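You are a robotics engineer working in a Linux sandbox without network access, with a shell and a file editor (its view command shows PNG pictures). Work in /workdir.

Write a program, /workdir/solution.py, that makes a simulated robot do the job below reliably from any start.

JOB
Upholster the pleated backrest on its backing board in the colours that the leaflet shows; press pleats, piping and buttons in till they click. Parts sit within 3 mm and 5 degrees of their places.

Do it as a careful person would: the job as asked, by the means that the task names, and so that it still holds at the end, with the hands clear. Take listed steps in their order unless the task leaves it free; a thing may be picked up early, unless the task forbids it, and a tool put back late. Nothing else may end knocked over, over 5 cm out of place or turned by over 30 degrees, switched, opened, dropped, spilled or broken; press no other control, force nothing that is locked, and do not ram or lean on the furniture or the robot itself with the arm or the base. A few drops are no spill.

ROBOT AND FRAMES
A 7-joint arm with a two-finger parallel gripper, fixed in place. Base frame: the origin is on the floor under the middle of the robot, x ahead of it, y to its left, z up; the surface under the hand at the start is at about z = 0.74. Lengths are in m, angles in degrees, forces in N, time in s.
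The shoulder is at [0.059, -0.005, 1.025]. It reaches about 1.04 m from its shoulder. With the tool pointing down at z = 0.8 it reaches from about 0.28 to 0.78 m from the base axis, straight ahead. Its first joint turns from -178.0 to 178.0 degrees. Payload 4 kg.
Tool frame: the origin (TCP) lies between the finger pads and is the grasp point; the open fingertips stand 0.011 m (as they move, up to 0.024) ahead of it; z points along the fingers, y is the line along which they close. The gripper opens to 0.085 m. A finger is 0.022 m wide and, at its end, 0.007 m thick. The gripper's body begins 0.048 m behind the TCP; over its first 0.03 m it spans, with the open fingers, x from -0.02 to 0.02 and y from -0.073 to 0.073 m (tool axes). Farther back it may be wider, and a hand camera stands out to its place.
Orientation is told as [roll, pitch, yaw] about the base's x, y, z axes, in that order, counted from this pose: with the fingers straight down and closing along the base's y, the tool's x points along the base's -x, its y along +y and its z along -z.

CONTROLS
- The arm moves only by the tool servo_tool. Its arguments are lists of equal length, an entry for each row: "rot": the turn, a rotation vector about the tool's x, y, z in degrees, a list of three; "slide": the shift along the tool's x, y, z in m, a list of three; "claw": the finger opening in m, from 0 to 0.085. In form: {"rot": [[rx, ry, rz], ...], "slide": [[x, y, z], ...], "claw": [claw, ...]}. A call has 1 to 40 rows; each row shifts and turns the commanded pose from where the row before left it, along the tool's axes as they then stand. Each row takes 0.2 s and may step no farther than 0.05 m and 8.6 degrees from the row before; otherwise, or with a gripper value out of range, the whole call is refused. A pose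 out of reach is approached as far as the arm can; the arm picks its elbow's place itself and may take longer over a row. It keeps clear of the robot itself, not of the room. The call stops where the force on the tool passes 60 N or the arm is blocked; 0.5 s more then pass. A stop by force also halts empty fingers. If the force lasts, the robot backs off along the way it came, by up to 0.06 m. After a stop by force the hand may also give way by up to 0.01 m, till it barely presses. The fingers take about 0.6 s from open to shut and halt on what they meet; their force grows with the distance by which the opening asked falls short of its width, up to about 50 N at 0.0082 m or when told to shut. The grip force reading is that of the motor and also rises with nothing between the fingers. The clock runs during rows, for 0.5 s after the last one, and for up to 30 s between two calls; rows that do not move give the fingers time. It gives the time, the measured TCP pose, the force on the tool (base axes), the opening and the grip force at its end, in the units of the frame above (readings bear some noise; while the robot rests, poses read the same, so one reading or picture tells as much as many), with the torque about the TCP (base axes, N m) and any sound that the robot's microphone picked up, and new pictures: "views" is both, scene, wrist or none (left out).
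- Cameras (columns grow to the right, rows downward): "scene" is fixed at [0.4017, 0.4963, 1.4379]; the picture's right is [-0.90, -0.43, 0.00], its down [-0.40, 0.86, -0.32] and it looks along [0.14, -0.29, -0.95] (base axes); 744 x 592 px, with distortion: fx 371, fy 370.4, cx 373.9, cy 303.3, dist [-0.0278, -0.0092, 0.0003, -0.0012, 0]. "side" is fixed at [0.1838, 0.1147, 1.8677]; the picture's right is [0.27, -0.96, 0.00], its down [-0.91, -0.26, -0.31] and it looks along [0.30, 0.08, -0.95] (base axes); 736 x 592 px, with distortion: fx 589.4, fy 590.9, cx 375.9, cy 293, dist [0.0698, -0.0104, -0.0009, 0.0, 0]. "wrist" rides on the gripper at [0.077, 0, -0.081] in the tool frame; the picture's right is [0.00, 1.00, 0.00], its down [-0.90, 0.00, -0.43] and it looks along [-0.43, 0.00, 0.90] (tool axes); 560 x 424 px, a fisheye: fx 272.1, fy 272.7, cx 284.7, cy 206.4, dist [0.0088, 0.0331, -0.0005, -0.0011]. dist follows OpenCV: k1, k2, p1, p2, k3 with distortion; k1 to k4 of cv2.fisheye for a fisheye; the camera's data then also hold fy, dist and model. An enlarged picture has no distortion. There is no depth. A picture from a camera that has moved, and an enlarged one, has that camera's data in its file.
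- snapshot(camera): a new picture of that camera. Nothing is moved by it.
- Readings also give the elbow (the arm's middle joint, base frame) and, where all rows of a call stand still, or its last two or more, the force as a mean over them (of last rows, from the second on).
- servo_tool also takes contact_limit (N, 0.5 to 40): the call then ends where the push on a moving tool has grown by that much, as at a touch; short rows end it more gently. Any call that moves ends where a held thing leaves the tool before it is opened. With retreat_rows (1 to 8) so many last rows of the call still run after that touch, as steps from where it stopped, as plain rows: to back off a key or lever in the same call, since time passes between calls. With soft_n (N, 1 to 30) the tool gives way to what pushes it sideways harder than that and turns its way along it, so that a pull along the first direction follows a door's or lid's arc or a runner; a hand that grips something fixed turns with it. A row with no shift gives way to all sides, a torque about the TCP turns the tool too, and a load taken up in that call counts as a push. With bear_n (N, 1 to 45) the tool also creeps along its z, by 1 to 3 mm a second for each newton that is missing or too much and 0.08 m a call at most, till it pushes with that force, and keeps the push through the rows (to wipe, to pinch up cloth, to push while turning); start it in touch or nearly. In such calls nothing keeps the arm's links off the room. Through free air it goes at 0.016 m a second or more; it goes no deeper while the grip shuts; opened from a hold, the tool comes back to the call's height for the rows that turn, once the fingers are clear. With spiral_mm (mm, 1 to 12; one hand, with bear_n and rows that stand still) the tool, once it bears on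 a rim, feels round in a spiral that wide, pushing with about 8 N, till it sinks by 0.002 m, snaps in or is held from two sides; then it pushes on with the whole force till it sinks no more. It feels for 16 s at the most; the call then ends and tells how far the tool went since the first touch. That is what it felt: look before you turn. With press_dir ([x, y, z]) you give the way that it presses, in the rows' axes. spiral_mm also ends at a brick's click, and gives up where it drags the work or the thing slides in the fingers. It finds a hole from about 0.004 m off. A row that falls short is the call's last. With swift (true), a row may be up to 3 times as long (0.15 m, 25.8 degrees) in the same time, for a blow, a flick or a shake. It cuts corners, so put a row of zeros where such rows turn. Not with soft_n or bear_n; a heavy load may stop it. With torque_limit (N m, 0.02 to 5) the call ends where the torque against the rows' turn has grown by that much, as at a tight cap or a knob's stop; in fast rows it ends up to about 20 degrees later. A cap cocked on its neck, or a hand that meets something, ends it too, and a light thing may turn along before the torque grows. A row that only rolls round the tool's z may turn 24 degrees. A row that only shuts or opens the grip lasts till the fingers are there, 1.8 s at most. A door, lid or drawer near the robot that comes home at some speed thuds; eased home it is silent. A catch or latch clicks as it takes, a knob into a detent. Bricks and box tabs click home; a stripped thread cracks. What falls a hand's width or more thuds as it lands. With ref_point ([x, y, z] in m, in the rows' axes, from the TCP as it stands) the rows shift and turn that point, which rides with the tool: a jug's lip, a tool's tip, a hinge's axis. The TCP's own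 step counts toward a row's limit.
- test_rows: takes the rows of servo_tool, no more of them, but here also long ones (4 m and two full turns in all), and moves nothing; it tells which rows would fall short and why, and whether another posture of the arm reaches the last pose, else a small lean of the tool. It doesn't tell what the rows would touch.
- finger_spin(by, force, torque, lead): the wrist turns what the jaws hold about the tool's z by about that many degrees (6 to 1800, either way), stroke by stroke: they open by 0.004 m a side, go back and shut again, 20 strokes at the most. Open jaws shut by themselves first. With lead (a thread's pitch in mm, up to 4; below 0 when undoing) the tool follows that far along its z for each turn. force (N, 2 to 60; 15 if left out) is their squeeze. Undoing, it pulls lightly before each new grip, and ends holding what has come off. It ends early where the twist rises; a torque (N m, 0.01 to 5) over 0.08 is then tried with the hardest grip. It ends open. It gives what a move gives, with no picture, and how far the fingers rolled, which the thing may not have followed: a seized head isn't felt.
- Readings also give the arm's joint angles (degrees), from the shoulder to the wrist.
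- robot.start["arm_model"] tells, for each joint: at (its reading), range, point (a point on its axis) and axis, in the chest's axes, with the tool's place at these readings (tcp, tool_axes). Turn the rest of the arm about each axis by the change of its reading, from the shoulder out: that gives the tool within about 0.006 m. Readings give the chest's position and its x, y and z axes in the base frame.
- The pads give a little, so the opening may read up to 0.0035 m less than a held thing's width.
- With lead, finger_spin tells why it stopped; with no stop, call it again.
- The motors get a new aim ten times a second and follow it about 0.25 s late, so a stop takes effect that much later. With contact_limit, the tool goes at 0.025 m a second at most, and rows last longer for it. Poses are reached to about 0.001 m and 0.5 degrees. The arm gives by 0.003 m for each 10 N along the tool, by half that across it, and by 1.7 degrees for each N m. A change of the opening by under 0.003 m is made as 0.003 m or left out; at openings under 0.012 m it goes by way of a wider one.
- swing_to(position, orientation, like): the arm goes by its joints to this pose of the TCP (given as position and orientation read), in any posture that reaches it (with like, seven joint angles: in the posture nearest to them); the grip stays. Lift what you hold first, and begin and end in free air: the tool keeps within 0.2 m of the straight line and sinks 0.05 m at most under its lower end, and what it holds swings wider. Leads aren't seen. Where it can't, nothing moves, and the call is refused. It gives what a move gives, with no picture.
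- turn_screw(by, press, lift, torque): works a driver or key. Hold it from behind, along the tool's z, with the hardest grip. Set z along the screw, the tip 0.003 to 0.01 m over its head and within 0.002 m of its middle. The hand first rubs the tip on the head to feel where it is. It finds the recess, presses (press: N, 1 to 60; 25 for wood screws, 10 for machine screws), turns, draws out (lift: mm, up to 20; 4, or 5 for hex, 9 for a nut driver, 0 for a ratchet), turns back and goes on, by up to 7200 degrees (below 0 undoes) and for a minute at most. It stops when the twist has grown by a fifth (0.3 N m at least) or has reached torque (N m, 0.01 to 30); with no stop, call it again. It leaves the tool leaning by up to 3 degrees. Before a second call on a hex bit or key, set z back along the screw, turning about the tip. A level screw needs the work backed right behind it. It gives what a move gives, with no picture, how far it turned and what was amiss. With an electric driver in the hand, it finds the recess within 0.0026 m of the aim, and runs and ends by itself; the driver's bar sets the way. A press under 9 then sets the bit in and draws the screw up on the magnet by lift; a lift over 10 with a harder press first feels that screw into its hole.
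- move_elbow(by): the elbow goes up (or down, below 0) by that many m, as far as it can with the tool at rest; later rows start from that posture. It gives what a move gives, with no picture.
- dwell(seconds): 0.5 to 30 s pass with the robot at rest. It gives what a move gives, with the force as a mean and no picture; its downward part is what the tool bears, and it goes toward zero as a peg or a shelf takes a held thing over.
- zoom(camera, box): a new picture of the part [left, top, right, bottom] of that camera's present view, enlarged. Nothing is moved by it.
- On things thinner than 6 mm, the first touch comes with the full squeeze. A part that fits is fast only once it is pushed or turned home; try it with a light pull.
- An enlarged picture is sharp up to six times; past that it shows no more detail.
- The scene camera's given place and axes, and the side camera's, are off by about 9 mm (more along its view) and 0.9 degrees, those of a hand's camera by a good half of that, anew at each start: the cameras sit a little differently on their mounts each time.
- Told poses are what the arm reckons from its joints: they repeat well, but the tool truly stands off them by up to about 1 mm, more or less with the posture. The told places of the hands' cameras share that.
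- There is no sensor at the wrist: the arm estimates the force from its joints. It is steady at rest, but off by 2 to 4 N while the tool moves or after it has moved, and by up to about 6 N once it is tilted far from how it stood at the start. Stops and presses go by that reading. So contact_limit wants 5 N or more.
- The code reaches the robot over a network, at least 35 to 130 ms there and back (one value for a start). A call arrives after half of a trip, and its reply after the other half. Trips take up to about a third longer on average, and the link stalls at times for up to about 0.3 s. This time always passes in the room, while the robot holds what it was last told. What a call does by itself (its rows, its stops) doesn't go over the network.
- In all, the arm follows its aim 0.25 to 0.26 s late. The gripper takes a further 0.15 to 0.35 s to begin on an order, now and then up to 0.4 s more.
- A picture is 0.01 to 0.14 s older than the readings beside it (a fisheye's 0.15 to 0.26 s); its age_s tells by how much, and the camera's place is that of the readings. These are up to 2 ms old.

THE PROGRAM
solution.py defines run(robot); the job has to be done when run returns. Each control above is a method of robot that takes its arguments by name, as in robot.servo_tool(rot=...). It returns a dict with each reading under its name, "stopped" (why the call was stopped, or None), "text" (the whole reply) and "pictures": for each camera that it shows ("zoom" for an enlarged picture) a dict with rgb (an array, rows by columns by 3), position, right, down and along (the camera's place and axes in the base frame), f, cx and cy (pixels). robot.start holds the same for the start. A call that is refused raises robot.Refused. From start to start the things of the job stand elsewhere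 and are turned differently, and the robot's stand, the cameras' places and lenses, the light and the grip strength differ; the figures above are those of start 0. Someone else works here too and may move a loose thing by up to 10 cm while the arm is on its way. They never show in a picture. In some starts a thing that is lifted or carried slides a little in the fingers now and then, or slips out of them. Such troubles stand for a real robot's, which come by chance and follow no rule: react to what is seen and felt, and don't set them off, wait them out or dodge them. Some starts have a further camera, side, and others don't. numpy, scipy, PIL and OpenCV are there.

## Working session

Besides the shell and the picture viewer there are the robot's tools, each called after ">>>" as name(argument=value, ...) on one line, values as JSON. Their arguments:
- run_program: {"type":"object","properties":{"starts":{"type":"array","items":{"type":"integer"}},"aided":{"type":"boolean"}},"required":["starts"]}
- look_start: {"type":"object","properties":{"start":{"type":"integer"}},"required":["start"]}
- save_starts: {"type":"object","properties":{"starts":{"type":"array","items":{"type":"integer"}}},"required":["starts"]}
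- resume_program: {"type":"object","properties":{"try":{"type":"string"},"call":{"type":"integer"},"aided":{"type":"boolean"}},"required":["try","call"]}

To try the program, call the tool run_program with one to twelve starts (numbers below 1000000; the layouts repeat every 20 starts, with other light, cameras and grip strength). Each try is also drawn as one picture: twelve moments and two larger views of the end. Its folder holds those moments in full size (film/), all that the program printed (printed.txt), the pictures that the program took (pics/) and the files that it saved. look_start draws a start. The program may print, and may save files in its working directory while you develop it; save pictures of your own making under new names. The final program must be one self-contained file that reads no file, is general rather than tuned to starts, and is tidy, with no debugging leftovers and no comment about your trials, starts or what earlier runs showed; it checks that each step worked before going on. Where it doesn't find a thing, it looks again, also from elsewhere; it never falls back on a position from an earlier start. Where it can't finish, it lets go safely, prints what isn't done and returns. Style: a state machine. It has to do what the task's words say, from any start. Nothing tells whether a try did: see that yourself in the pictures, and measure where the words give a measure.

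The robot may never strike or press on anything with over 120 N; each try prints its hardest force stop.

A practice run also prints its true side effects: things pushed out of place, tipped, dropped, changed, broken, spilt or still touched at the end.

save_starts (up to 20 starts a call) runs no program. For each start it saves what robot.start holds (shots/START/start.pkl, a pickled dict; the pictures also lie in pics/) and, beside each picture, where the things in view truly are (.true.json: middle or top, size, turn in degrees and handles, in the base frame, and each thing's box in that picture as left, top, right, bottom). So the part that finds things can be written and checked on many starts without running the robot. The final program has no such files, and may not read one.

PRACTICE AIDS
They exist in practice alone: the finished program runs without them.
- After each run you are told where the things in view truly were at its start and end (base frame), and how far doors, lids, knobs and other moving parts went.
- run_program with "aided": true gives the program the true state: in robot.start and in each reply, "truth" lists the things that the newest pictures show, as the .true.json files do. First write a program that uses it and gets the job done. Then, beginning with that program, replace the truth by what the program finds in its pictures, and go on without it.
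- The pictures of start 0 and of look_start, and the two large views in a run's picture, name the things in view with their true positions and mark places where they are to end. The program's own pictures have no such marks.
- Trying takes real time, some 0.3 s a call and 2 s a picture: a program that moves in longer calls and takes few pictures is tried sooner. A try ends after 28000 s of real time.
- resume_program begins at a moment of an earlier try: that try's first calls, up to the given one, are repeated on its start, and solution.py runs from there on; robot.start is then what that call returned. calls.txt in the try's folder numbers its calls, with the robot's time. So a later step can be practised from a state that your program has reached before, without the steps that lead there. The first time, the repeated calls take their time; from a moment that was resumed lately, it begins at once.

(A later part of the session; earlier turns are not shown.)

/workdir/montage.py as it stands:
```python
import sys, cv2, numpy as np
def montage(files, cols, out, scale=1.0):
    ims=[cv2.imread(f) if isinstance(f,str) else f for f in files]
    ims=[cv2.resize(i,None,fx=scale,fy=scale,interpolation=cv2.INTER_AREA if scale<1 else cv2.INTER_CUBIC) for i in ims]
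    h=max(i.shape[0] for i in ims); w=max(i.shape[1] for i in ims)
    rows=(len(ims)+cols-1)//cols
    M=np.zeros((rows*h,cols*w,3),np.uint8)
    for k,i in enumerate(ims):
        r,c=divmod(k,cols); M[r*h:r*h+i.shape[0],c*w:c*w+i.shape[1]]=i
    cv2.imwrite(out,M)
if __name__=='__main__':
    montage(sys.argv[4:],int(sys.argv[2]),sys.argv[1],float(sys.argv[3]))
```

View /workdir/v/w.png

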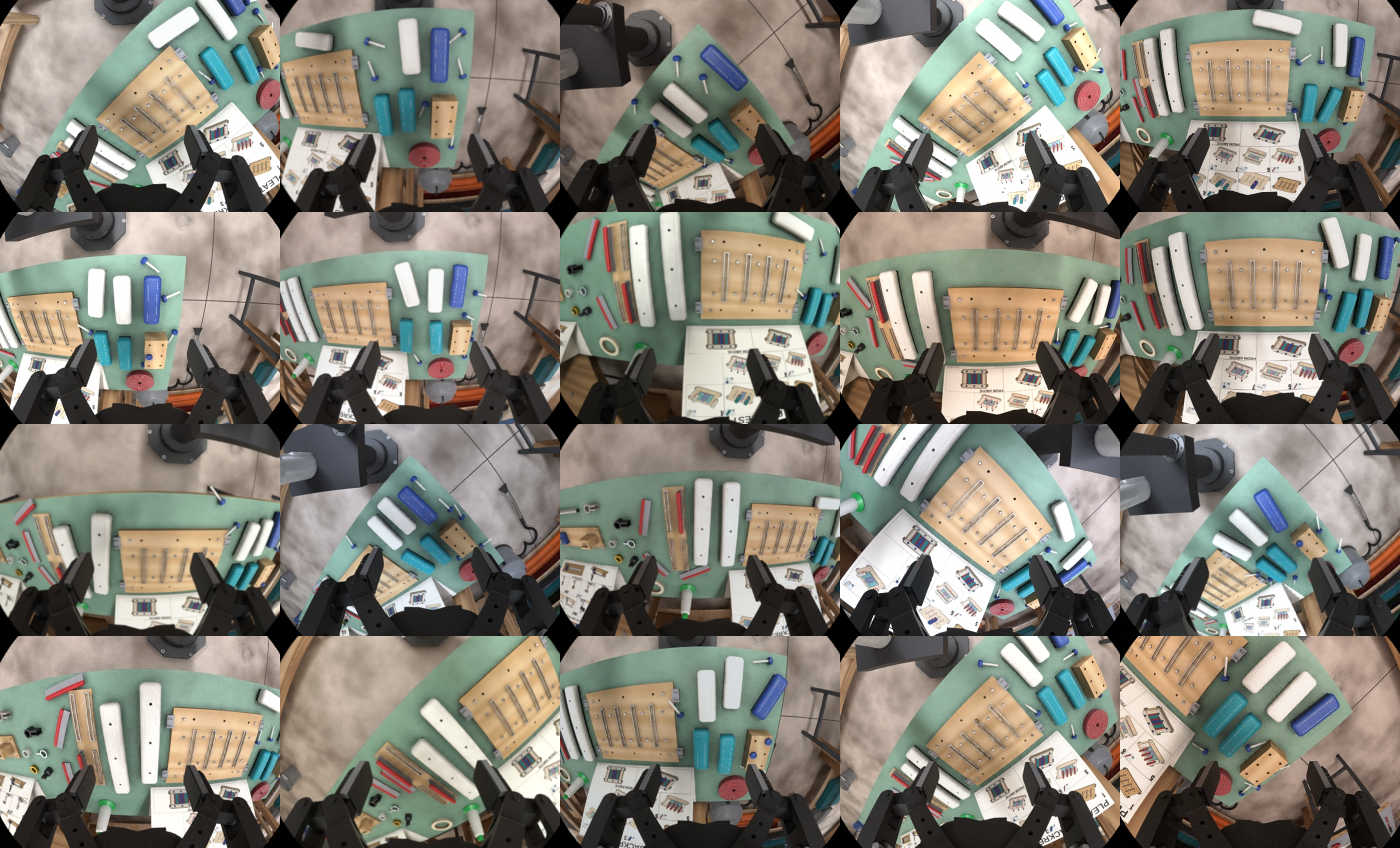

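```bash
mkdir -p /workdir/src; cd /workdir; cat > src/a_geometry.py <<'E'
"""Upholsters the pleated backrest: pleats, piping, bolsters and buttons, in the leaflet's order."""
import itertools

import cv2
import numpy as np
from scipy import ndimage
from scipy.optimize import least_squares
from scipy.spatial.transform import Rotation

# ---------------------------------------------------------------------------------------------
# Geometry.  Lengths are in m and angles in degrees; a pose is a 4 x 4 matrix in the base frame.
# ---------------------------------------------------------------------------------------------

X, Y, Z = np.eye(3)
TOOL_DOWN = np.diag([-1.0, 1.0, -1.0])


def unit(v):
    return np.asarray(v, float) / (np.linalg.norm(v) + 1e-12)


def pose(position=(0, 0, 0), axes=np.eye(3)):
    result = np.eye(4)
    result[:3, :3], result[:3, 3] = axes, position
    return result


def shift(*by):
    return pose(np.ravel(by))


def turn(axis, degrees):
    return pose(axes=Rotation.from_rotvec(unit(axis) * np.radians(degrees)).as_matrix())


def nudge(step):
    """The pose made of a shift step[:3] and a rotation vector step[3:] in radians."""
    return pose(step[:3], Rotation.from_rotvec(step[3:6]).as_matrix())


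def inverse(frame):
    return pose(-frame[:3, :3].T @ frame[:3, 3], frame[:3, :3].T)


def apply(frame, points):
    return np.asarray(points, float) @ frame[:3, :3].T + frame[:3, 3]


def rotation_between(a, b):
    """The rotation vector, in a's axes and in radians, that turns pose a into pose b."""
    return Rotation.from_matrix(a[:3, :3].T @ b[:3, :3]).as_rotvec()


def angle_between(a, b):
    return np.degrees(np.arccos(np.clip(unit(a) @ unit(b), -1, 1)))


def heading(v):
    return np.degrees(np.arctan2(v[1], v[0]))


def blend(a, b, share):
    axes = a[:3, :3] @ Rotation.from_rotvec(share * rotation_between(a, b)).as_matrix()
    return pose(a[:3, 3] + share * (b[:3, 3] - a[:3, 3]), axes)


def frame_from(position, x, z):
    """The pose at position whose z axis is z and whose x axis lies nearest to x."""
    z = unit(z)
    x = unit(x - z * np.dot(x, z))
    return pose(position, np.column_stack([x, np.cross(z, x), z]))


def grid(*ranges):
    return np.stack(np.meshgrid(*ranges, indexing="ij"), -1)


class Trouble(Exception):
    """A step did not work out; the text says which."""


E
cat > src/b_arm.py <<'E'
# ---------------------------------------------------------------------------------------------
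# The arm
# ---------------------------------------------------------------------------------------------

ROW_SHIFT, ROW_TURN, MOST_ROWS = 0.045, 8.0, 40
WRIST_TO_TCP, ARM_LENGTH = 0.309, 0.728
OPEN = 0.085


def tip_reach(opening):
    """How far the fingertips stand ahead of the TCP at this opening."""
    return np.sqrt(0.0575 ** 2 - (opening / 2 - 0.0057) ** 2) - 0.0335


class Kinematics:
    """The arm's model, used to tell beforehand which poses and paths it can take."""

    def __init__(self, start):
        model, chest = start["arm_model"], np.array(start["chest position"])
        self.zero, self.range = np.radians(model["at"]), np.radians(model["range"])
        self.points = np.array(model["point"]) + chest
        self.axes = np.array([unit(axis) for axis in model["axis"]])
        self.cross = np.array([np.cross(axis, -np.eye(3)) for axis in self.axes])
        self.tool = pose(np.array(model["tcp"]) + chest, np.array(model["tool_axes"]).T)
        self.shoulder = self.points[1] * [1, 0, 1]

    def forward(self, joints):
        """The tool's pose, and a point on each joint's axis with its direction."""
        angle = (joints - self.zero)[:, None, None]
        turns = np.eye(3) + np.sin(angle) * self.cross + (1 - np.cos(angle)) * self.cross @ self.cross
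        axes, origin, points, directions = np.eye(3), np.zeros(3), [], []
        for point, axis, step in zip(self.points, self.axes, turns):
            points.append(axes @ point + origin)
            directions.append(axes @ axis)
            axes = axes @ step
            origin = points[-1] - axes @ point
        return pose(origin, axes) @ self.tool, np.array(points), np.array(directions)

    def follow(self, goal, joints, steps=12):
        """Joint angles near these that reach goal, or None."""
        low, high = self.range[:, 0] + 0.04, self.range[:, 1] - 0.04
        for count in range(steps):
            tool, points, axes = self.forward(joints)
            miss = np.r_[goal[:3, 3] - tool[:3, 3], 0.3 * tool[:3, :3] @ rotation_between(tool, goal)]
            if np.linalg.norm(miss) < 0.001 and count >= steps // 4:
                return joints
            jacobian = np.vstack([np.cross(axes, tool[:3, 3] - points).T, 0.3 * axes.T])
            solver = jacobian.T @ np.linalg.inv(jacobian @ jacobian.T + 1e-4 * np.eye(6))
            wish = np.maximum(0, low + 0.4 - joints) - np.maximum(0, joints - high + 0.4)
            wish[2] -= 0.15 * joints[2]
            step = solver @ miss + (wish - solver @ jacobian @ wish) * (count < 0.7 * steps)
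            joints = np.clip(joints + step / max(1, np.abs(step).max() / 0.3), low, high)
        return None

    def strain(self, joints):
        """Zero for an easy posture; it grows as the elbow swings out or a joint nears its stop."""
        room = np.minimum(joints - self.range[:, 0], self.range[:, 1] - joints)
        return abs(joints[2]) + 4 * np.maximum(0, 0.4 - room).sum() + 3 * max(0, 0.35 - abs(joints[5]))

    def in_reach(self, goal):
        return 0.27 < np.linalg.norm(goal[:3, 3] - WRIST_TO_TCP * goal[:3, 2] - self.shoulder) < ARM_LENGTH

    def posture(self, goal):
        """The easiest joint angles that reach goal, or None."""
        if not self.in_reach(goal):
            return None
        wrist = goal[:3, 3] - WRIST_TO_TCP * goal[:3, 2] - self.shoulder
        seed = np.array([np.arctan2(wrist[1], wrist[0]), 0.7, 0, 1.4, 0, 1.0, 0])
        roll = rotation_between(self.forward(seed)[0], goal)[2]
        roll *= np.sign(self.axes[6] @ self.tool[:3, 2])
        rolls = [roll] if abs(roll) < 1.8 else [2.3, -2.3]
        found = [self.follow(goal, np.r_[seed[:6], last], 40) for last in rolls]
        return min((joints for joints in found if joints is not None), key=self.strain, default=None)

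    def track(self, path, joints):
        """The postures along a path of poses, or None where the arm cannot follow it."""
        postures = []
        for goal in path:
            reached = self.follow(goal, joints)
            if reached is None or np.abs(reached - joints).max() > 0.9:
                return None
            joints = reached
            postures.append(joints)
        return postures


def line(start, goal, step=ROW_SHIFT):
    """Poses from start (left out) to goal, close enough for one row each."""
    rows = max(np.linalg.norm(goal[:3, 3] - start[:3, 3]) / step,
               np.degrees(np.linalg.norm(rotation_between(start, goal))) / ROW_TURN)
    rows = max(1, int(np.ceil(rows)))
    return [blend(start, goal, (row + 1) / rows) for row in range(rows)]


def sweep(start, goal, corners, long_way):
    """Poses from start over the corners to goal, spinning about the vertical one way or the other."""
    twist = Rotation.from_matrix(goal[:3, :3] @ start[:3, :3].T).as_quat()
    spin = (np.degrees(2 * np.arctan2(twist[2], twist[3])) + 180) % 360 - 180
    spin -= 360 * np.sign(spin) * long_way
    leant = turn(Z, -spin) @ goal
    stops = np.array([start[:3, 3], *corners, goal[:3, 3]])
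    length = np.r_[0, np.cumsum(np.linalg.norm(np.diff(stops, axis=0), axis=1) + 1e-9)]
    angle = np.hypot(spin, np.degrees(np.linalg.norm(rotation_between(start, leant))))
    rows = int(np.ceil(max(length[-1] / ROW_SHIFT, angle / ROW_TURN)))
    return [pose([np.interp(share * length[-1], length, axis) for axis in stops.T],
                 (turn(Z, share * spin) @ blend(start, leant, share))[:3, :3])
            for share in np.linspace(0, 1, rows + 1)[1:]]


class Arm:
    """Sends motions to the robot and keeps its latest readings."""

    def __init__(self, robot):
        self.robot, self.model, self.claw = robot, Kinematics(robot.start), OPEN
        self.snaps = 0
        self.read(robot.start)

    def read(self, reply):
        lean = Rotation.from_euler("xyz", reply["orientation"], degrees=True).as_matrix()
        self.tool = pose(reply["position"], lean @ TOOL_DOWN)
        self.joints = np.radians(reply["joint angles"])
        self.gap, self.force = reply["finger_gap"], np.array(reply["wrist_force"])
        self.stopped = reply["stopped"]
        self.snaps += "snap" in reply["text"]
        trace(self, reply)  # DEV

    def run(self, path, claw=None, rest=0, **options):
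        """Follows a path of poses, then stands still for so many rows.  False if it was stopped."""
        self.claw = self.claw if claw is None else float(np.clip(claw, 0, OPEN))
        path = list(path) + [path[-1]] * rest
        while path:
            rows, path = path[:MOST_ROWS], path[MOST_ROWS:]
            steps = [inverse(a) @ b for a, b in zip([self.tool] + rows, rows)]
            if np.linalg.norm(steps[0][:3, 3]) > 0.049 or np.linalg.norm(rotation_between(self.tool, rows[0])) > 0.148:
                path = line(self.tool, rows[0]) + rows[1:] + path
                continue
            self.read(self.robot.servo_tool(
                rot=[np.degrees(rotation_between(np.eye(4), step)).round(4).tolist() for step in steps],
                slide=[step[:3, 3].round(6).tolist() for step in steps], claw=[self.claw] * len(steps), **options))
            if self.stopped:
                return False
        return True

    def move(self, goal, claw=None, rest=0, step=ROW_SHIFT, **options):
        return self.run(line(self.tool, goal, step), claw, rest, **options)

    def settle(self, goal):
        """Moves to goal and takes up what the arm falls short by."""
        if not self.move(goal, rest=1):
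            return False
        return self.miss(goal) < 0.0005 or self.move(goal, rest=1)

    def feel(self, goal, limit=6):
        """Moves gently to goal; True if something was touched on the way."""
        return not self.move(goal, step=0.005, contact_limit=limit)

    def set_fingers(self, opening):
        self.run([self.tool], opening)

    def bear(self, force, rows=5, **options):
        self.run([self.tool] * rows, bear_n=force, **options)

    def swing(self, goal, joints):
        lean = Rotation.from_matrix(goal[:3, :3] @ TOOL_DOWN).as_euler("xyz", degrees=True)
        try:
            self.read(self.robot.swing_to(position=goal[:3, 3].tolist(), orientation=lean.tolist(),
                                          like=np.degrees(joints).tolist()))
        except self.robot.Refused:
            return False
        return not self.stopped

    def miss(self, goal):
        """How far the tool is from goal, a turn counting as the shift it gives 0.1 m away."""
        return np.linalg.norm(goal[:3, 3] - self.tool[:3, 3]) + 0.1 * np.linalg.norm(rotation_between(self.tool, goal))


E
cat > src/c_view.py <<'E'
# ---------------------------------------------------------------------------------------------
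# Pictures
# ---------------------------------------------------------------------------------------------

CAMERA_ON_TOOL = pose([0.077, 0, -0.081], np.column_stack([Y, [-0.903, 0, -0.43], [-0.43, 0, 0.903]]))


class View:
    """One picture with its camera.  mount is the hand camera's error, as a pose in the tool's frame."""

    def __init__(self, picture, tool=None, mount=None):
        self.rgb = np.asarray(picture["rgb"], np.float32)
        self.told = pose(picture["position"], np.column_stack([picture[k] for k in ("right", "down", "along")]))
        self.focal = np.array([picture["f"], picture.get("fy") or picture["f"]])
        self.centre = np.array([picture["cx"], picture["cy"]])
        self.lens = np.r_[picture.get("dist") or [], np.zeros(5)][:5]
        self.fisheye = picture.get("model") == "fisheye"
        self.tool, self.camera = tool, self.told
        if mount is not None:
            self.remount(mount)

    def remount(self, mount):
        self.camera = self.tool @ mount @ inverse(self.tool) @ self.told

    def project(self, points):
        """Pixel (column, row) of each point; far outside the picture for points that it cannot show."""
        seen = (np.asarray(points, float) - self.camera[:3, 3]) @ self.camera[:3, :3]
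        k, off = self.lens, np.hypot(seen[..., 0], seen[..., 1]) + 1e-12
        angle = np.arctan2(off, seen[..., 2])
        if self.fisheye:
            a2 = angle ** 2
            radius = angle * (1 + a2 * (k[0] + a2 * (k[1] + a2 * (k[2] + a2 * k[3]))))
        else:
            radius = np.tan(np.minimum(angle, 1.0))
            radius = radius * (1 + k[0] * radius ** 2 + k[1] * radius ** 4)
        pixels = seen[..., :2] * (radius / off)[..., None] * self.focal + self.centre
        return np.where((angle < (1.15 if self.fisheye else 1.0))[..., None], pixels, -1e4)

    def sample(self, layer, points, outside=0.0):
        """The values of a per-pixel layer where these points (rows x columns x 3) are seen."""
        pixels = self.project(points).astype(np.float32)
        return cv2.remap(layer, pixels, None, cv2.INTER_LINEAR, borderValue=[outside] * 4)

    def shows(self, points, border=2):
        pixels = self.project(points)
        return np.all((pixels > border) & (pixels < np.array(self.rgb.shape[1::-1]) - border), -1)


def plane(frame, xs, ys, z=0.0):
    """A raster of points in the frame's plane at height z."""
    return apply(frame, grid(xs, ys, [z])[:, :, 0])


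def chroma(rgb):
    """The logarithms of red over green and blue over green, which shade leaves much as they are."""
    logs = np.log(rgb + 5)
    return logs[..., ::2] - logs[..., 1:2]


def commonest(colours, red_range, blue_range):
    """The commonest chroma within these ranges, or None if there is hardly any."""
    counts, reds, blues = np.histogram2d(*colours.T, bins=40, range=[red_range, blue_range])
    if counts.sum() < 0.01 * len(colours) + 1:
        return None
    i, j = np.unravel_index(ndimage.gaussian_filter(counts, 1.5).argmax(), counts.shape)
    near = np.linalg.norm(colours - [reds[i], blues[j]], axis=1) < 0.06
    return np.median(colours[near], 0)


def table_chroma(views):
    pixels = np.concatenate([cv2.blur(view.rgb, (3, 3))[::3, ::3].reshape(-1, 3) for view in views])
    return commonest(chroma(pixels[pixels[:, 1] > 60]), (-0.45, -0.1), (-0.3, 0.03))


E
cat > src/d_board.py <<'E'
# ---------------------------------------------------------------------------------------------
# The backing board.  Its frame lies on its face: x away from the robot, y along its long sides.
# ---------------------------------------------------------------------------------------------

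TABLE_Z, BOARD_Z = 0.740, 0.752
BOARD_HALF = np.array([0.130, 0.163])
BOARD_HOLES = np.array([[x, y, 0] for x in (-0.100, 0.100) for y in (-0.102, 0, 0.102)])


def spot_board(views):
    """The board's rough frame, as a wooden rectangle on the green top, or None."""
    cell = 0.006
    xs, ys = np.arange(-0.3, 1.1, cell), np.arange(-1.0, 1.0, cell)
    points = plane(np.eye(4), xs, ys, BOARD_Z)
    wood, green = np.zeros((2, len(xs), len(ys)), np.float32)
    for view in views:
        table = table_chroma([view])
        if table is not None:
            rgb = view.sample(cv2.blur(view.rgb, (3, 3)), points)
            tint, lit = chroma(rgb) - table, rgb[..., 1] > 60
            wood += lit & (tint[..., 0] > 0.28) & (tint[..., 0] < 0.8) & (tint[..., 1] < -0.1)
            green += lit & (np.linalg.norm(tint, axis=-1) < 0.1)
    wood, green = np.minimum(wood, 1), np.minimum(green, 1)
    around = grid(*[np.arange(-42, 43) * cell] * 2)
    best, board = 0.5, None
    for yaw in range(0, 180, 3):
        beyond = (np.abs(around @ turn(Z, yaw)[:2, :2]) - BOARD_HALF).max(-1)
        face, rim = np.float32(beyond < 0), np.float32((beyond > 0.004) & (beyond < 0.03))
        face, rim = face / face.sum(), rim / rim.sum()
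        score = cv2.filter2D(wood, -1, face - rim) + cv2.filter2D(green, -1, 0.6 * rim - 2 * face)
        i, j = np.unravel_index(score.argmax(), score.shape)
        if score[i, j] > best:
            centre = np.array([xs[i], ys[j], BOARD_Z])
            away = turn(Z, yaw)[:3, 0] @ centre > 0
            best, board = score[i, j], shift(centre) @ turn(Z, yaw if away else yaw + 180)
    return board


def dark_spots(view, frame, near, within, radius=0.0035):
    """Round dark holes in the frame's plane, no farther than within from near, the clearest first."""
    cell = 0.00025 if within < 0.02 else 0.0005
    steps = np.arange(-within - 3 * radius, within + 3 * radius, cell)
    points = plane(frame @ shift(near), steps, steps)
    light = view.sample(view.rgb[..., 0], points)
    off = np.linalg.norm(grid(*[np.arange(-int(2.2 * radius / cell), int(2.2 * radius / cell) + 1) * cell] * 2), axis=-1)
    core, ring = np.float32(off < 0.7 * radius), np.float32((off > 1.5 * radius) & (off < 2.1 * radius))
    inner = cv2.filter2D(light, -1, core / core.sum())
    outer = cv2.erode(cv2.blur(light, (5, 5)), ring.astype(np.uint8))
    contrast = (outer - inner) / (outer + 20)
    peaks = (contrast > 0.25) & (contrast == ndimage.maximum_filter(contrast, len(off)))
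    half, spots = len(off) // 2, []
    for i, j in sorted(np.argwhere(peaks), key=lambda peak: -contrast[tuple(peak)]):
        if min(i, j) >= half and max(i, j) < len(steps) - half:
            window = np.s_[i - half:i + half + 1, j - half:j + half + 1]
            darkness = (np.median(light[window][ring > 0]) - light[window]) / (outer[i, j] - inner[i, j])
            weight = np.clip(2.5 * darkness - 0.75, 0, 1) * (off < 1.6 * radius)
            spots.append(np.tensordot(weight, points[window], 2) / weight.sum())
    return spots


def match_holes(view, board, within):
    """The board's holes in this view: the numbers of those found, and their pixels."""
    found = [(number, spot) for number, hole in enumerate(BOARD_HOLES)
             for spot in dark_spots(view, board, hole, within)[:3]]
    best = []
    for (a, first), (b, second) in itertools.combinations(found, 2):
        if a != b:
            spin = turn(Z, heading(second - first) - heading(BOARD_HOLES[b] - BOARD_HOLES[a]))
            fitted = shift((first + second) / 2) @ spin @ shift(-(BOARD_HOLES[a] + BOARD_HOLES[b]) / 2)
            agree = [(number, spot) for number, spot in found
                     if np.linalg.norm(apply(fitted, BOARD_HOLES[number]) - spot) < 0.002 + 0.2 * within]
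            best = max(best, agree, key=len)
    return [number for number, _ in best], view.project(np.reshape([spot for _, spot in best], (-1, 3)))


def calibrate(views, board):
    """Fits the board's frame and the hand camera's mounting error to the holes seen in these views."""
    def unpack(values):
        mount = CAMERA_ON_TOOL @ nudge(values[:6]) @ np.linalg.inv(CAMERA_ON_TOOL)
        return mount, board @ nudge(np.r_[values[6:9], 0, 0, values[9]])

    def misses(values):
        mount, frame = unpack(values)
        rows = [values[:3] / 0.01, values[3:6] / 0.015, values[8:9] / 0.0005]
        for view, (numbers, pixels) in zip(views, matches):
            view.remount(mount)
            rows.append((view.project(apply(frame, BOARD_HOLES[numbers])) - pixels).ravel() / 0.5)
        return np.concatenate(rows)

    values = np.zeros(10)
    for within in (0.03, 0.006):
        mount, frame = unpack(values)
        for view in views:
            view.remount(mount)
        matches = [match_holes(view, frame, within) for view in views]
        if sum(len(numbers) >= 3 for numbers, _ in matches) < 3:
            return None
        values = least_squares(misses, values, loss="soft_l1", x_scale=0.01).x
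    return unpack(values) if np.median(np.abs(misses(values))) < 3 else None


E
cat > dev.py <<'E'
import glob, pickle, json, numpy as np
def load(upto='z'):
    code=''.join(open(f).read() for f in sorted(glob.glob('/workdir/src/*.py')) if f.split('/')[-1][0]<=upto)
    return code
def env(upto='z'):
    g={'trace':lambda *a,**k:None,'note':lambda *a,**k:None,'keep':lambda *a,**k:None}
    open('/tmp/_all.py','w').write(load(upto)); exec(compile(load(upto),'/tmp/_all.py','exec'),g); return g
E
cat > t1.py <<'E'
import dev,pickle,time,json
globals().update(dev.env('d'))
np.set_printoptions(precision=3,suppress=True,linewidth=150)
for i in range(20):
    s=pickle.load(open(f'shots/{i}/start.pkl','rb')); t=time.time()
    out=[]
    for cams in (['wrist'],['scene'],['wrist','scene','side']):
        b=spot_board([View(s['pictures'][c]) for c in cams])
        out.append(None if b is None else (b[:2,3].round(3).tolist(),round(heading(b[:3,0]))))
    print(i,out,round(time.time()-t,1))
k=Kinematics(s); t=time.time()
for yaw in range(0,360,45):
    q=k.posture(shift(.5,0,.8)@turn(Z,yaw)@pose(axes=TOOL_DOWN)); print(yaw,None if q is None else (np.degrees(q).round(),round(k.strain(q),2)))
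print(time.time()-t, [tip_reach(g) for g in (0,.046,.085)])
E
python3 t1.py
```

```text
Traceback (most recent call last):
  File "/workdir/t1.py", line 8, in <module>
    b=spot_board([View(s['pictures'][c]) for c in cams])
                  ~~~~^^^^^^^^^^^^^^^^^^
  File "/tmp/_all.py", line 273, in __init__
    self.lens = np.r_[picture.get("dist") or [], np.zeros(5)][:5]
                      ^^^^^^^^^^^^^^^^^^^^^^^^^
ValueError: The truth value of an array with more than one element is ambiguous. Use a.any() or a.all()
```

```bash
cd /workdir; sed -i 's/picture.get("dist") or \[\]/picture.get("dist", [])/; s/picture.get("fy") or picture\["f"\]/picture.get("fy", picture["f"])/' src/c_view.py; python3 t1.py; cat runs/012_start7/pics/*zoom.json | head -c 600
```

```text
0 [([0.57, 0.194], 45), ([0.582, 0.188], 45), ([0.576, 0.194], 45)] 1.4
1 [([0.498, -0.22], 0), ([0.504, -0.214], 0), ([0.498, -0.22], 0)] 1.3
2 [([0.486, 0.266], 45), ([0.522, 0.26], 45), ([0.51, 0.266], 45)] 1.3
3 [([0.438, 0.326], 45), ([0.432, 0.332], 45), ([0.438, 0.326], 45)] 1.3
4 [([0.498, -0.034], 0), ([0.498, -0.004], 0), ([0.504, -0.022], 0)] 1.2
5 [([0.492, -0.022], 0), ([0.48, -0.016], 0), ([0.486, -0.016], 0)] 1.2
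6 [([0.54, -0.07], 0), ([0.552, -0.076], 0), ([0.546, -0.07], 0)] 1.4
7 [([0.498, -0.022], 0), ([0.48, -0.034], 0), ([0.486, -0.028], 0)] 1.4
8 [([0.492, -0.214], 0), ([0.492, -0.202], 0), ([0.492, -0.208], 0)] 1.4
9 [([0.486, 0.092], 0), ([0.498, 0.092], 3), ([0.492, 0.092], 0)] 1.5
10 [([0.546, -0.172], 0), ([0.57, -0.154], 0), ([0.552, -0.166], 0)] 1.4
11 [([0.57, 0.2], 45), ([0.57, 0.188], 45), ([0.57, 0.194], 45)] 1.5
12 [([0.546, 0.026], 0), ([0.582, 0.038], 0), ([0.546, 0.032], 0)] 1.4
13 [([0.33, -0.364], -45), ([0.342, -0.364], -45), ([0.336, -0.364], -45)] 1.3
14 [([0.51, 0.26], 45), ([0.498, 0.254], 45), ([0.51, 0.254], 45)] 1.3
15 [([0.594, -0.022], 0), ([0.594, 0.002], 0), ([0.594, -0.016], 0)] 1.2
16 [([0.498, 0.26], 45), ([0.51, 0.254], 45), ([0.504, 0.254], 45)] 1.2
17 [([0.492, -0.1], -3), ([0.486, -0.106], 0), ([0.492, -0.112], 0)] 1.2
18 [([0.426, 0.332], 45), ([0.426, 0.332], 45), ([0.432, 0.326], 45)] 1.4
19 [([0.336, -0.352], -45), ([0.342, -0.364], -45), ([0.342, -0.358], -45)] 1.6
0 (array([-18.,  40., -27., 106.,  27.,  40., 156.]), np.float64(0.72))
45 (array([   0.,   37.,    0.,  106.,   -0.,   37., -135.]), np.float64(0.0))
90 (array([ -0.,  37.,  -0., 106.,   0.,  37., -90.]), np.float64(0.0))
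135 (array([ -0.,  37.,  -0., 106.,   0.,  37., -45.]), np.float64(0.0))
180 (array([ -0.,  37.,  -0., 106.,   0.,  37.,  -0.]), np.float64(0.0))
225 (array([ -0.,  37.,  -0., 106.,   0.,  37.,  45.]), np.float64(0.0))
270 (array([ -0.,  37.,  -0., 106.,   0.,  37.,  90.]), np.float64(0.0))
315 (array([ -1.,  37.,  -1., 106.,   1.,  37., 135.]), np.float64(0.01))
0.0249326229095459 [np.float64(0.0237167807552994), np.float64(0.02133575475909856), np.float64(0.010681557238286656)]
{"position": [0.3956, -0.0475, 0.9385], "right": [-1.0, 0.0015, 0.0008], "down": [0.0017, 0.9031, 0.4294], "along": [-0.0001, 0.4294, -0.9031], "f": 280.4, "cx": 279.1, "cy": 280.6, "age_s": 0.201}{"position": [0.403, 0.2374, 0.8989], "right": [-0.432, 0.9019, -0.0023], "down": [0.8717, 0.417, -0.2571], "along": [-0.231, -0.1132, -0.9664], "f": 761.4, "cx": 278.9, "cy": 170.8, "age_s": 0.212}{"position": [0.3862, 0.2268, 0.9948], "right": [-0.4322, 0.9018, 0.006], "down": [0.8713, 0.4193, -0.255], "along": [-0.2324, -0.105, -0.9669], "f": 761.4, "cx": 278.9, "cy": 170.8, "age_s": 0.184}{"posit
```

```bash
cd /workdir; cat > build.py <<'E'
import sys,glob,re
# build.py final | dev [upto] [extra.py]
mode=sys.argv[1]; upto=sys.argv[2] if len(sys.argv)>2 else 'z'
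code=''.join(open(f).read() for f in sorted(glob.glob('src/*.py')) if f.split('/')[-1][0]<=upto)
if mode=='final':
    code=''.join(l for l in code.splitlines(True) if not l.rstrip().endswith('# DEV')).rstrip()+'\n'
else:
    code+=open('devtools.py').read()
    for f in sys.argv[3:]: code+=open(f).read()
open('solution.py','w').write(code); compile(code,'solution.py','exec'); print(len(code.splitlines()),'lines')
E
cat > devtools.py <<'E'

import pickle as _pk, os as _os
_LOG=[]; _N=[0]
def _w(s):
    with open('log.txt','a') as f: f.write(s+'\n')
def trace(arm,o):
    t=[l for l in o['text'].split('\n') if not l.startswith(('clock','position','orient','wrist_f','ft_t','finger_g','gripper_f','joint','elbow','chest'))]
    _w(f"   > t{o['clock']} {o['position']} {o['orientation']} F{o['wrist_force']} gap {o['finger_gap']} q{[round(x) for x in o['joint angles']]} {' | '.join(t)[:160]}")
def note(*a):
    with np.printoptions(precision=4,suppress=True,linewidth=200): _w(' '.join(str(x) for x in a))
def keep(name,thing):
    _N[0]+=1
    with open(f'k{_N[0]:03d}_{name}.pkl','wb') as f: _pk.dump(thing,f)
E
cat > x_survey.py <<'E'

def gaze_pose(target, distance, direction, camera_side):
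    axes = frame_from(np.zeros(3), camera_side, direction) @ turn(Y, 12.5)
    return shift(target - distance * unit(direction)) @ axes @ shift(-CAMERA_ON_TOOL[:3, 3])

def run(robot):
    arm=Arm(robot); pics=robot.start['pictures']; eye=View(pics['wrist'])
    board=spot_board([View(p) for p in pics.values()])
    shots=[]
    def travel(goal):
        opts=[]
        for lw in (0,1):
            path=sweep(arm.tool,goal,[],lw); q=arm.model.track(path,arm.joints)
            if q is not None: opts.append((max(arm.model.strain(j) for j in q)+0.02*len(path),lw,path,q))
        if not opts: print('no path'); return False
        _,lw,path,q=min(opts,key=lambda o:o[0]); arm.run(path,rest=2)
        note('travel',lw,len(path),np.degrees(q[-1]).round(),'miss',round(arm.miss(goal),4))
        if arm.miss(goal)>0.005: print('miss',arm.miss(goal))
        return True
    def zoom(target,ang,tag):
        eye.camera=arm.tool@CAMERA_ON_TOOL; c=eye.project(target); h=np.radians(ang)*272
        box=[int(max(0,c[0]-h)),int(max(0,c[1]-h)),int(min(560,c[0]+h)),int(min(424,c[1]+h))]
        shots.append((tag,robot.zoom(camera='wrist',box=box)['pictures']['zoom'],arm.tool))
    def snap(tag): shots.append((tag,robot.snapshot(camera='wrist')['pictures']['wrist'],arm.tool))
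    B=board[:3,:3]; c=board[:3,3]
    sides=[-1,1] if (arm.tool[:3,0]@B[:,1])<0 else [1,-1]
    def cal(side,lean):
        d=B@side; travel(gaze_pose(c,0.27,-Z*np.cos(np.radians(lean))+d*np.sin(np.radians(lean)),d)); zoom(c,29,'cal')
    def survey(s):
        for cam,t in (((0,.27,.35),(0,.3)),((0,.48,.35),(0,.47)),((-.2,.4,.3),(0,.4))):
            T=apply(board,[t[0],s*t[1],0]); C=apply(board,[cam[0],s*cam[1],cam[2]])
            for k in range(12):
                g=gaze_pose(T,np.linalg.norm(T-C),T-C,B[:,0]); q=arm.model.posture(g)
                if q is not None and arm.model.strain(q)<0.8: break
                C=C-0.025*unit((C-arm.model.shoulder)*[1,1,0])
            if travel(g): snap('survey')
    s=sides[0]
    cal(s*Y,-12.5); survey(s); cal(X,-12.5); snap('board'); cal(X,22); zoom(apply(board,[0.2,0,0.09]),38,'leaflet'); snap('board'); cal(-s*Y,-12.5); survey(-s)
    r=calibrate([View(p,t) for tag,p,t in shots if tag=='cal'],board)
    keep('survey',dict(shots=shots,board=board,start=robot.start))
    if r: print(r[1][:3,3].round(4),round(heading(r[1][:3,0]),2))
    else: print('no calibration')
E
python3 build.py dev d x_survey.py
```

```text
487 lines
```

>>> run_program(starts=[0,13])

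```text
start 0: the program ran to its end; ended at 25 s after 21 calls; force stops 0; side effects: none; picture: runs/013_start0/film.png
truly, at the start (base frame, m): vinyl bolster middle [0.716, -0.005, 0.76], turned -44.0 degrees; vinyl bolster middle [0.788, -0.038, 0.76], turned -45.0 degrees; vinyl pleat middle [0.325, 0.224, 0.758], turned -143.0 degrees; vinyl pleat middle [0.406, 0.471, 0.758], turned -45.0 degrees; vinyl pleat middle [0.206, 0.375, 0.758], turned -49.0 degrees; vinyl pleat middle [0.428, 0.363, 0.758], turned -46.0 degrees; vinyl pleat middle [0.282, 0.347, 0.758], turned -45.0 degrees; tufting button middle [0.456, 0.334, 0.747], turned 148.0 degrees; tufting button middle [0.206, 0.47, 0.747], turned 173.0 degrees; tufting button middle [0.271, 0.578, 0.744], turned -156.0 degrees; tufting button middle [0.243, 0.51, 0.747], turned 124.0 degrees; tufting button middle [0.375, 0.635, 0.748], turned 152.0 degrees; tufting button middle [0.426, 0.559, 0.747], turned -24.0 degrees; piping strip middle [0.861, -0.25, 0.746], turned 127.0 degrees; piping strip middle [0.829, -0.065, 0.749], turned 135.0 degrees; piping strip middle [0.809, -0.181, 0.762], turned -45.0 degrees
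truly, at the end (base frame, m): vinyl bolster middle [0.716, -0.005, 0.76], turned -44.0 degrees; vinyl bolster middle [0.788, -0.038, 0.76], turned -45.0 degrees; vinyl pleat middle [0.325, 0.224, 0.758], turned -143.0 degrees; vinyl pleat middle [0.406, 0.471, 0.758], turned -45.0 degrees; vinyl pleat middle [0.206, 0.375, 0.758], turned -49.0 degrees; vinyl pleat middle [0.428, 0.363, 0.758], turned -46.0 degrees; vinyl pleat middle [0.282, 0.347, 0.758], turned -45.0 degrees; tufting button middle [0.456, 0.334, 0.747], turned 148.0 degrees; tufting button middle [0.206, 0.47, 0.747], turned 173.0 degrees; tufting button middle [0.271, 0.578, 0.744], turned -156.0 degrees; tufting button middle [0.243, 0.51, 0.747], turned 124.0 degrees; tufting button middle [0.375, 0.635, 0.748], turned 152.0 degrees; tufting button middle [0.426, 0.559, 0.747], turned -24.0 degrees; piping strip middle [0.861, -0.25, 0.746], turned 127.0 degrees; piping strip middle [0.829, -0.065, 0.749], turned 135.0 degrees; piping strip middle [0.809, -0.181, 0.762], turned -45.0 degrees
no path
[0.576  0.1951 0.7518] 45.21

start 13: the program ran to its end; ended at 26 s after 22 calls; force stops 0; side effects: none; picture: runs/013_start13/film.png
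truly, at the start (base frame, m): vinyl bolster middle [0.137, -0.495, 0.76], turned -130.0 degrees; vinyl bolster middle [0.097, -0.572, 0.76], turned -137.0 degrees; vinyl pleat middle [0.329, -0.13, 0.758], turned 123.0 degrees; vinyl pleat middle [0.609, -0.181, 0.758], turned -132.0 degrees; vinyl pleat middle [0.545, -0.013, 0.758], turned -135.0 degrees; vinyl pleat middle [0.556, -0.25, 0.758], turned -135.0 degrees; vinyl pleat middle [0.46, -0.029, 0.758], turned 54.0 degrees; tufting button middle [0.466, -0.193, 0.747], turned 69.0 degrees; tufting button middle [0.445, -0.138, 0.747], turned 123.0 degrees; tufting button middle [0.749, -0.175, 0.747], turned -93.0 degrees; tufting button middle [0.546, 0.071, 0.747], turned 12.0 degrees; tufting button middle [0.659, -0.316, 0.748], turned 169.0 degrees; tufting button middle [0.632, -0.003, 0.747], turned 49.0 degrees; piping strip middle [-0.008, -0.566, 0.762], turned -135.0 degrees; piping strip middle [0.113, -0.687, 0.762], turned -135.0 degrees; piping strip middle [0.035, -0.803, 0.746], turned -102.0 degrees
truly, at the end (base frame, m): vinyl bolster middle [0.137, -0.495, 0.76], turned -130.0 degrees; vinyl bolster middle [0.097, -0.572, 0.76], turned -137.0 degrees; vinyl pleat middle [0.329, -0.13, 0.758], turned 123.0 degrees; vinyl pleat middle [0.609, -0.181, 0.758], turned -132.0 degrees; vinyl pleat middle [0.545, -0.013, 0.758], turned -135.0 degrees; vinyl pleat middle [0.556, -0.25, 0.758], turned -135.0 degrees; vinyl pleat middle [0.46, -0.029, 0.758], turned 54.0 degrees; tufting button middle [0.466, -0.193, 0.747], turned 69.0 degrees; tufting button middle [0.445, -0.138, 0.747], turned 123.0 degrees; tufting button middle [0.749, -0.175, 0.747], turned -93.0 degrees; tufting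 button middle [0.546, 0.071, 0.747], turned 12.0 degrees; tufting button middle [0.659, -0.316, 0.748], turned 169.0 degrees; tufting button middle [0.632, -0.003, 0.747], turned 49.0 degrees; piping strip middle [-0.008, -0.566, 0.762], turned -135.0 degrees; piping strip middle [0.113, -0.687, 0.762], turned -135.0 degrees; piping strip middle [0.035, -0.803, 0.746], turned -102.0 degrees
no path
[ 0.3362 -0.3631  0.752 ] -45.08
```

```bash
cd /workdir; ls runs/013_start0; cut -c1-170 runs/013_start0/log.txt; python3 montage.py v/w.png 4 0.62 runs/013_start0/pics/*[mt].png
```

```text
calls.txt
film
film.png
k001_survey.pkl
log.txt
pics
printed.txt
solution.py
   > t0.0 [0.4441, 0.1454, 1.0245] [0.0, 0.0, 0.0] F[0.0, 0.0, 0.0] gap 0.0851 q[-15, 22, -50, 91, 18, 75, 142] 
   > t2.6 [0.5894, 0.1809, 0.9345] [0.0, -0.3, -45.1] F[-0.4, 0.7, 0.8] gap 0.0851 q[3, 43, -31, 70, 22, 72, 101] mean force: [-0.09, 0.62, 0.5]
travel 0 6 [ 16.  39.  -4.  71.   3.  70. 114.] miss 0.0008
   > t6.1 [0.3381, 0.3489, 1.0081] [-5.2, 12.3, -135.8] F[0.8, 0.5, 0.1] gap 0.0851 q[36, 13, -15, 101, -1, 54, -5] mean force: [0.77, 0.58, 0.16]
travel 0 12 [ 50.  12.   2. 102.  -5.  53.  -1.] miss 0.0026
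   > t8.1 [0.198, 0.4917, 1.0054] [1.6, 12.8, -134.9] F[-0.1, -0.4, 0.0] gap 0.0851 q[68, 24, -16, 87, 18, 62, -45] mean force: [-0.16, 0.25, 0.38]
travel 0 5 [ 76.  23.  -5.  87.  12.  62. -40.] miss 0.002
   > t11.5 [0.5631, 0.1809, 0.9358] [0.1, -0.1, -134.9] F[-0.6, -0.8, 0.4] gap 0.0851 q[14, 36, -11, 77, 7, 68, 20] mean force: [-0.64, -0.13, 0.19]
travel 0 11 [20. 36.  1. 77. -1. 67. 26.] miss 0.0015
   > t13.9 [0.4921, 0.1103, 0.8924] [0.0, 34.4, -134.8] F[-0.1, 1.8, -1.1] gap 0.0851 q[-39, 30, -48, 128, -18, 6, 62] mean force: [-0.12, 1.89, -0.83]
travel 0 5 [-36.  28. -44. 128. -39.   8.  83.] miss 0.0009
   > t17.9 [0.5629, 0.2071, 0.9341] [-0.1, -0.2, 134.7] F[-1.9, 0.3, -0.1] gap 0.0851 q[42, 40, 37, 76, -24, 72, -49] mean force: [-1.33, 0.67, 0.61]
travel 0 13 [ 27.  37.   9.  75.  -6.  68. -63.] miss 0.0012
   > t21.4 [0.732, -0.0441, 1.0078] [5.2, 12.4, -133.8] F[0.3, 0.9, -0.7] gap 0.0851 q[-2, 45, 12, 48, -16, 77, 58] mean force: [0.75, 0.71, -0.15]
travel 0 12 [-9. 45. -6. 48. -2. 75. 51.] miss 0.0017
   > t23.2 [0.8021, -0.1724, 1.001] [12.6, 21.4, -130.3] F[0.1, 1.4, -1.5] gap 0.0851 q[-17, 54, 7, 34, -22, 73, 71] mean force: [0.37, 1.01, -1.52]
travel 0 4 [-19.  54.   2.  34. -17.  73.  69.] miss 0.0012
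   > t25.1 [0.7209, -0.2258, 0.9404] [-0.1, 46.0, -135.3] F[0.2, 1.5, -1.3] gap 0.0851 q[-41, 54, -8, 58, -43, 67, 98] mean force: [-0.34, 1.18, -1.37]
travel 0 4 [-41.  55.  -8.  57. -43.  67.  99.] miss 0.0014
```

View /workdir/v/w.png

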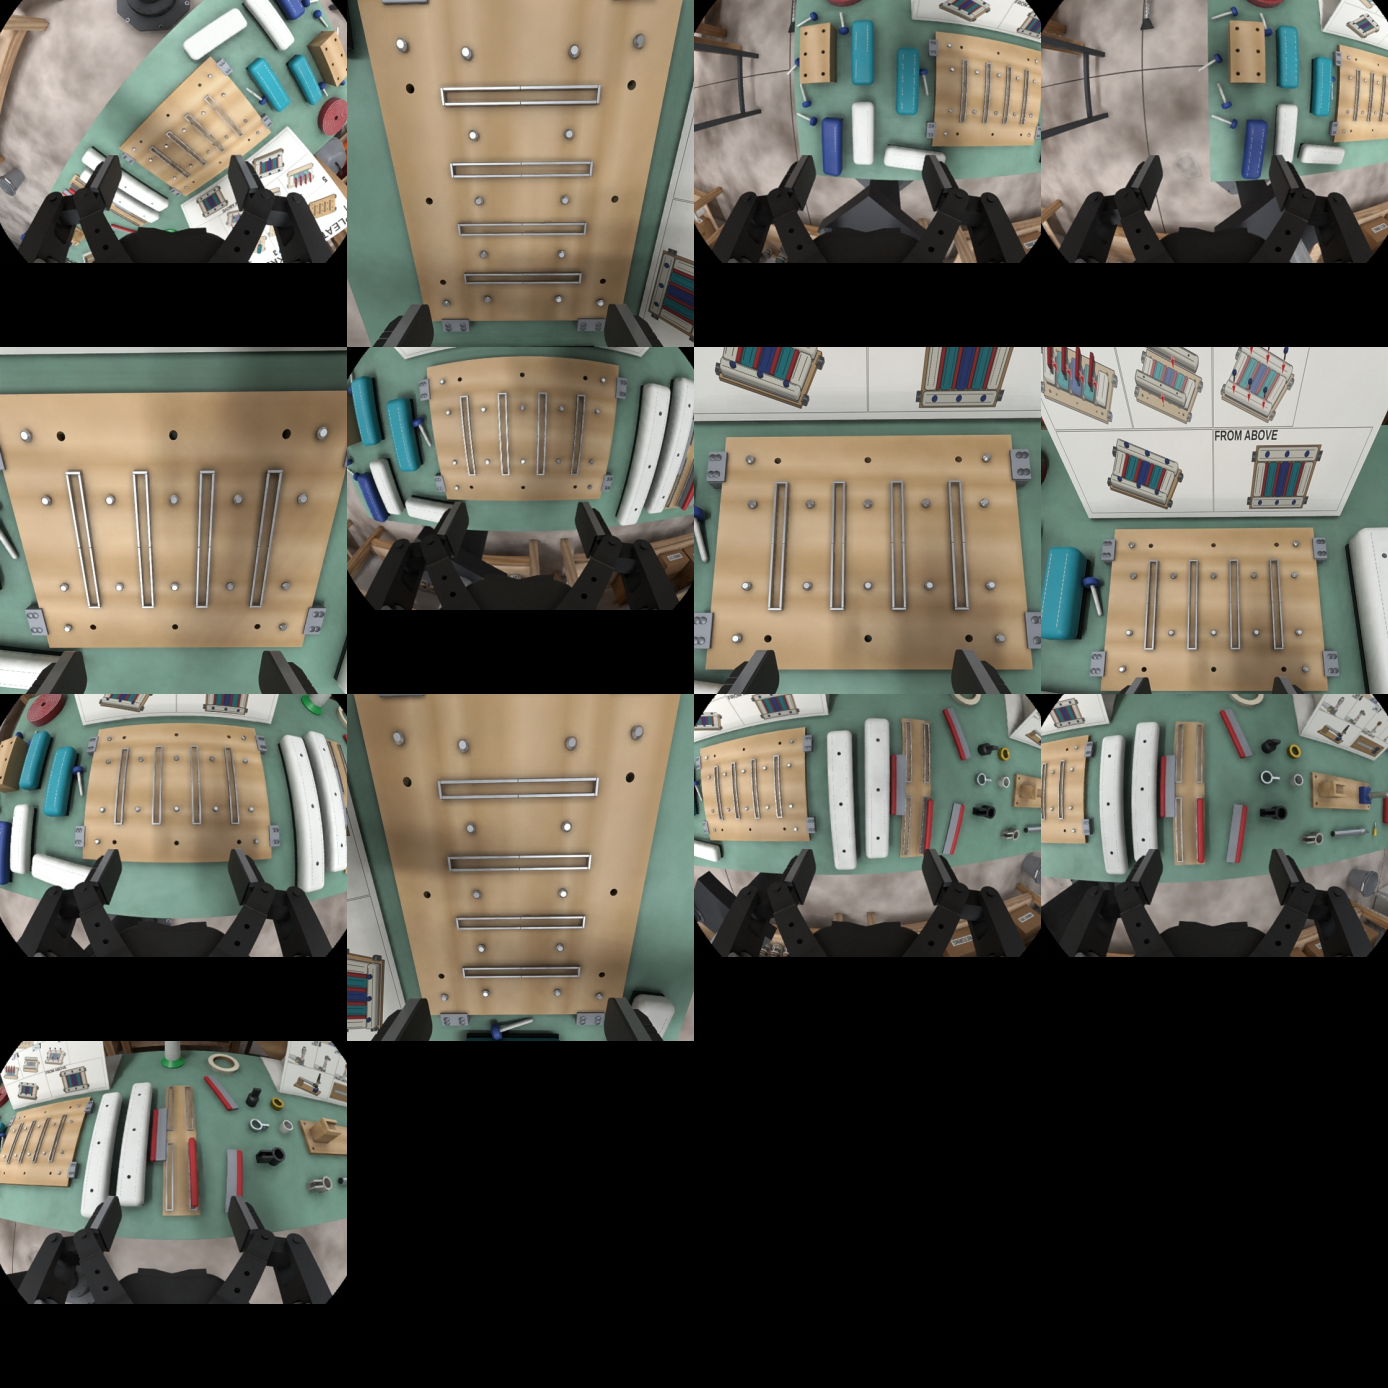

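```bash
cd /workdir; python3 - <<'E'
s=open('x_survey.py').read()
s=s.replace("for cam,t in (((0,.27,.35),(0,.3)),((0,.48,.35),(0,.47)),((-.2,.4,.3),(0,.4))):","for cam,t in (((.05,.43,.33),(0.03,.42)),((-.07,.27,.33),(-0.02,.3)))[::order]:")
s=s.replace("def survey(s):","def survey(s,order):")
s=s.replace("def cal(side,lean):","def cal(side,lean,dist=0.27):").replace("gaze_pose(c,0.27,","gaze_pose(c,dist,")
a=s.index("    cal(s*Y,-12.5)"); b=s.index("    r=calibrate")
s=s[:a]+"""    def leaf(): zoom(apply(board,[0.19,-0.07,0.05]),24,'leaflet')
    cal(s*Y,-12.5); snap('board'); leaf(); survey(s,1); cal(X,-12.5,0.24); survey(-s,-1); cal(-s*Y,-12.5); snap('board'); leaf()
"""+s[b:]
s=s.replace("arm.run(path,rest=2)","q0=arm.joints; arm.run(path,rest=2); moves.append((q0,path,arm.joints))").replace("shots=[]","shots=[]; moves=[]").replace("dict(shots=shots,","dict(shots=shots,moves=moves,")
s=s.replace("    if r: print(r[1][:3,3].round(4),round(heading(r[1][:3,0]),2))\n    else: print('no calibration')","    if not r: print('no calibration')")
open('x_survey.py','w').write(s)
E
python3 build.py dev d x_survey.py
```

```text
487 lines
```

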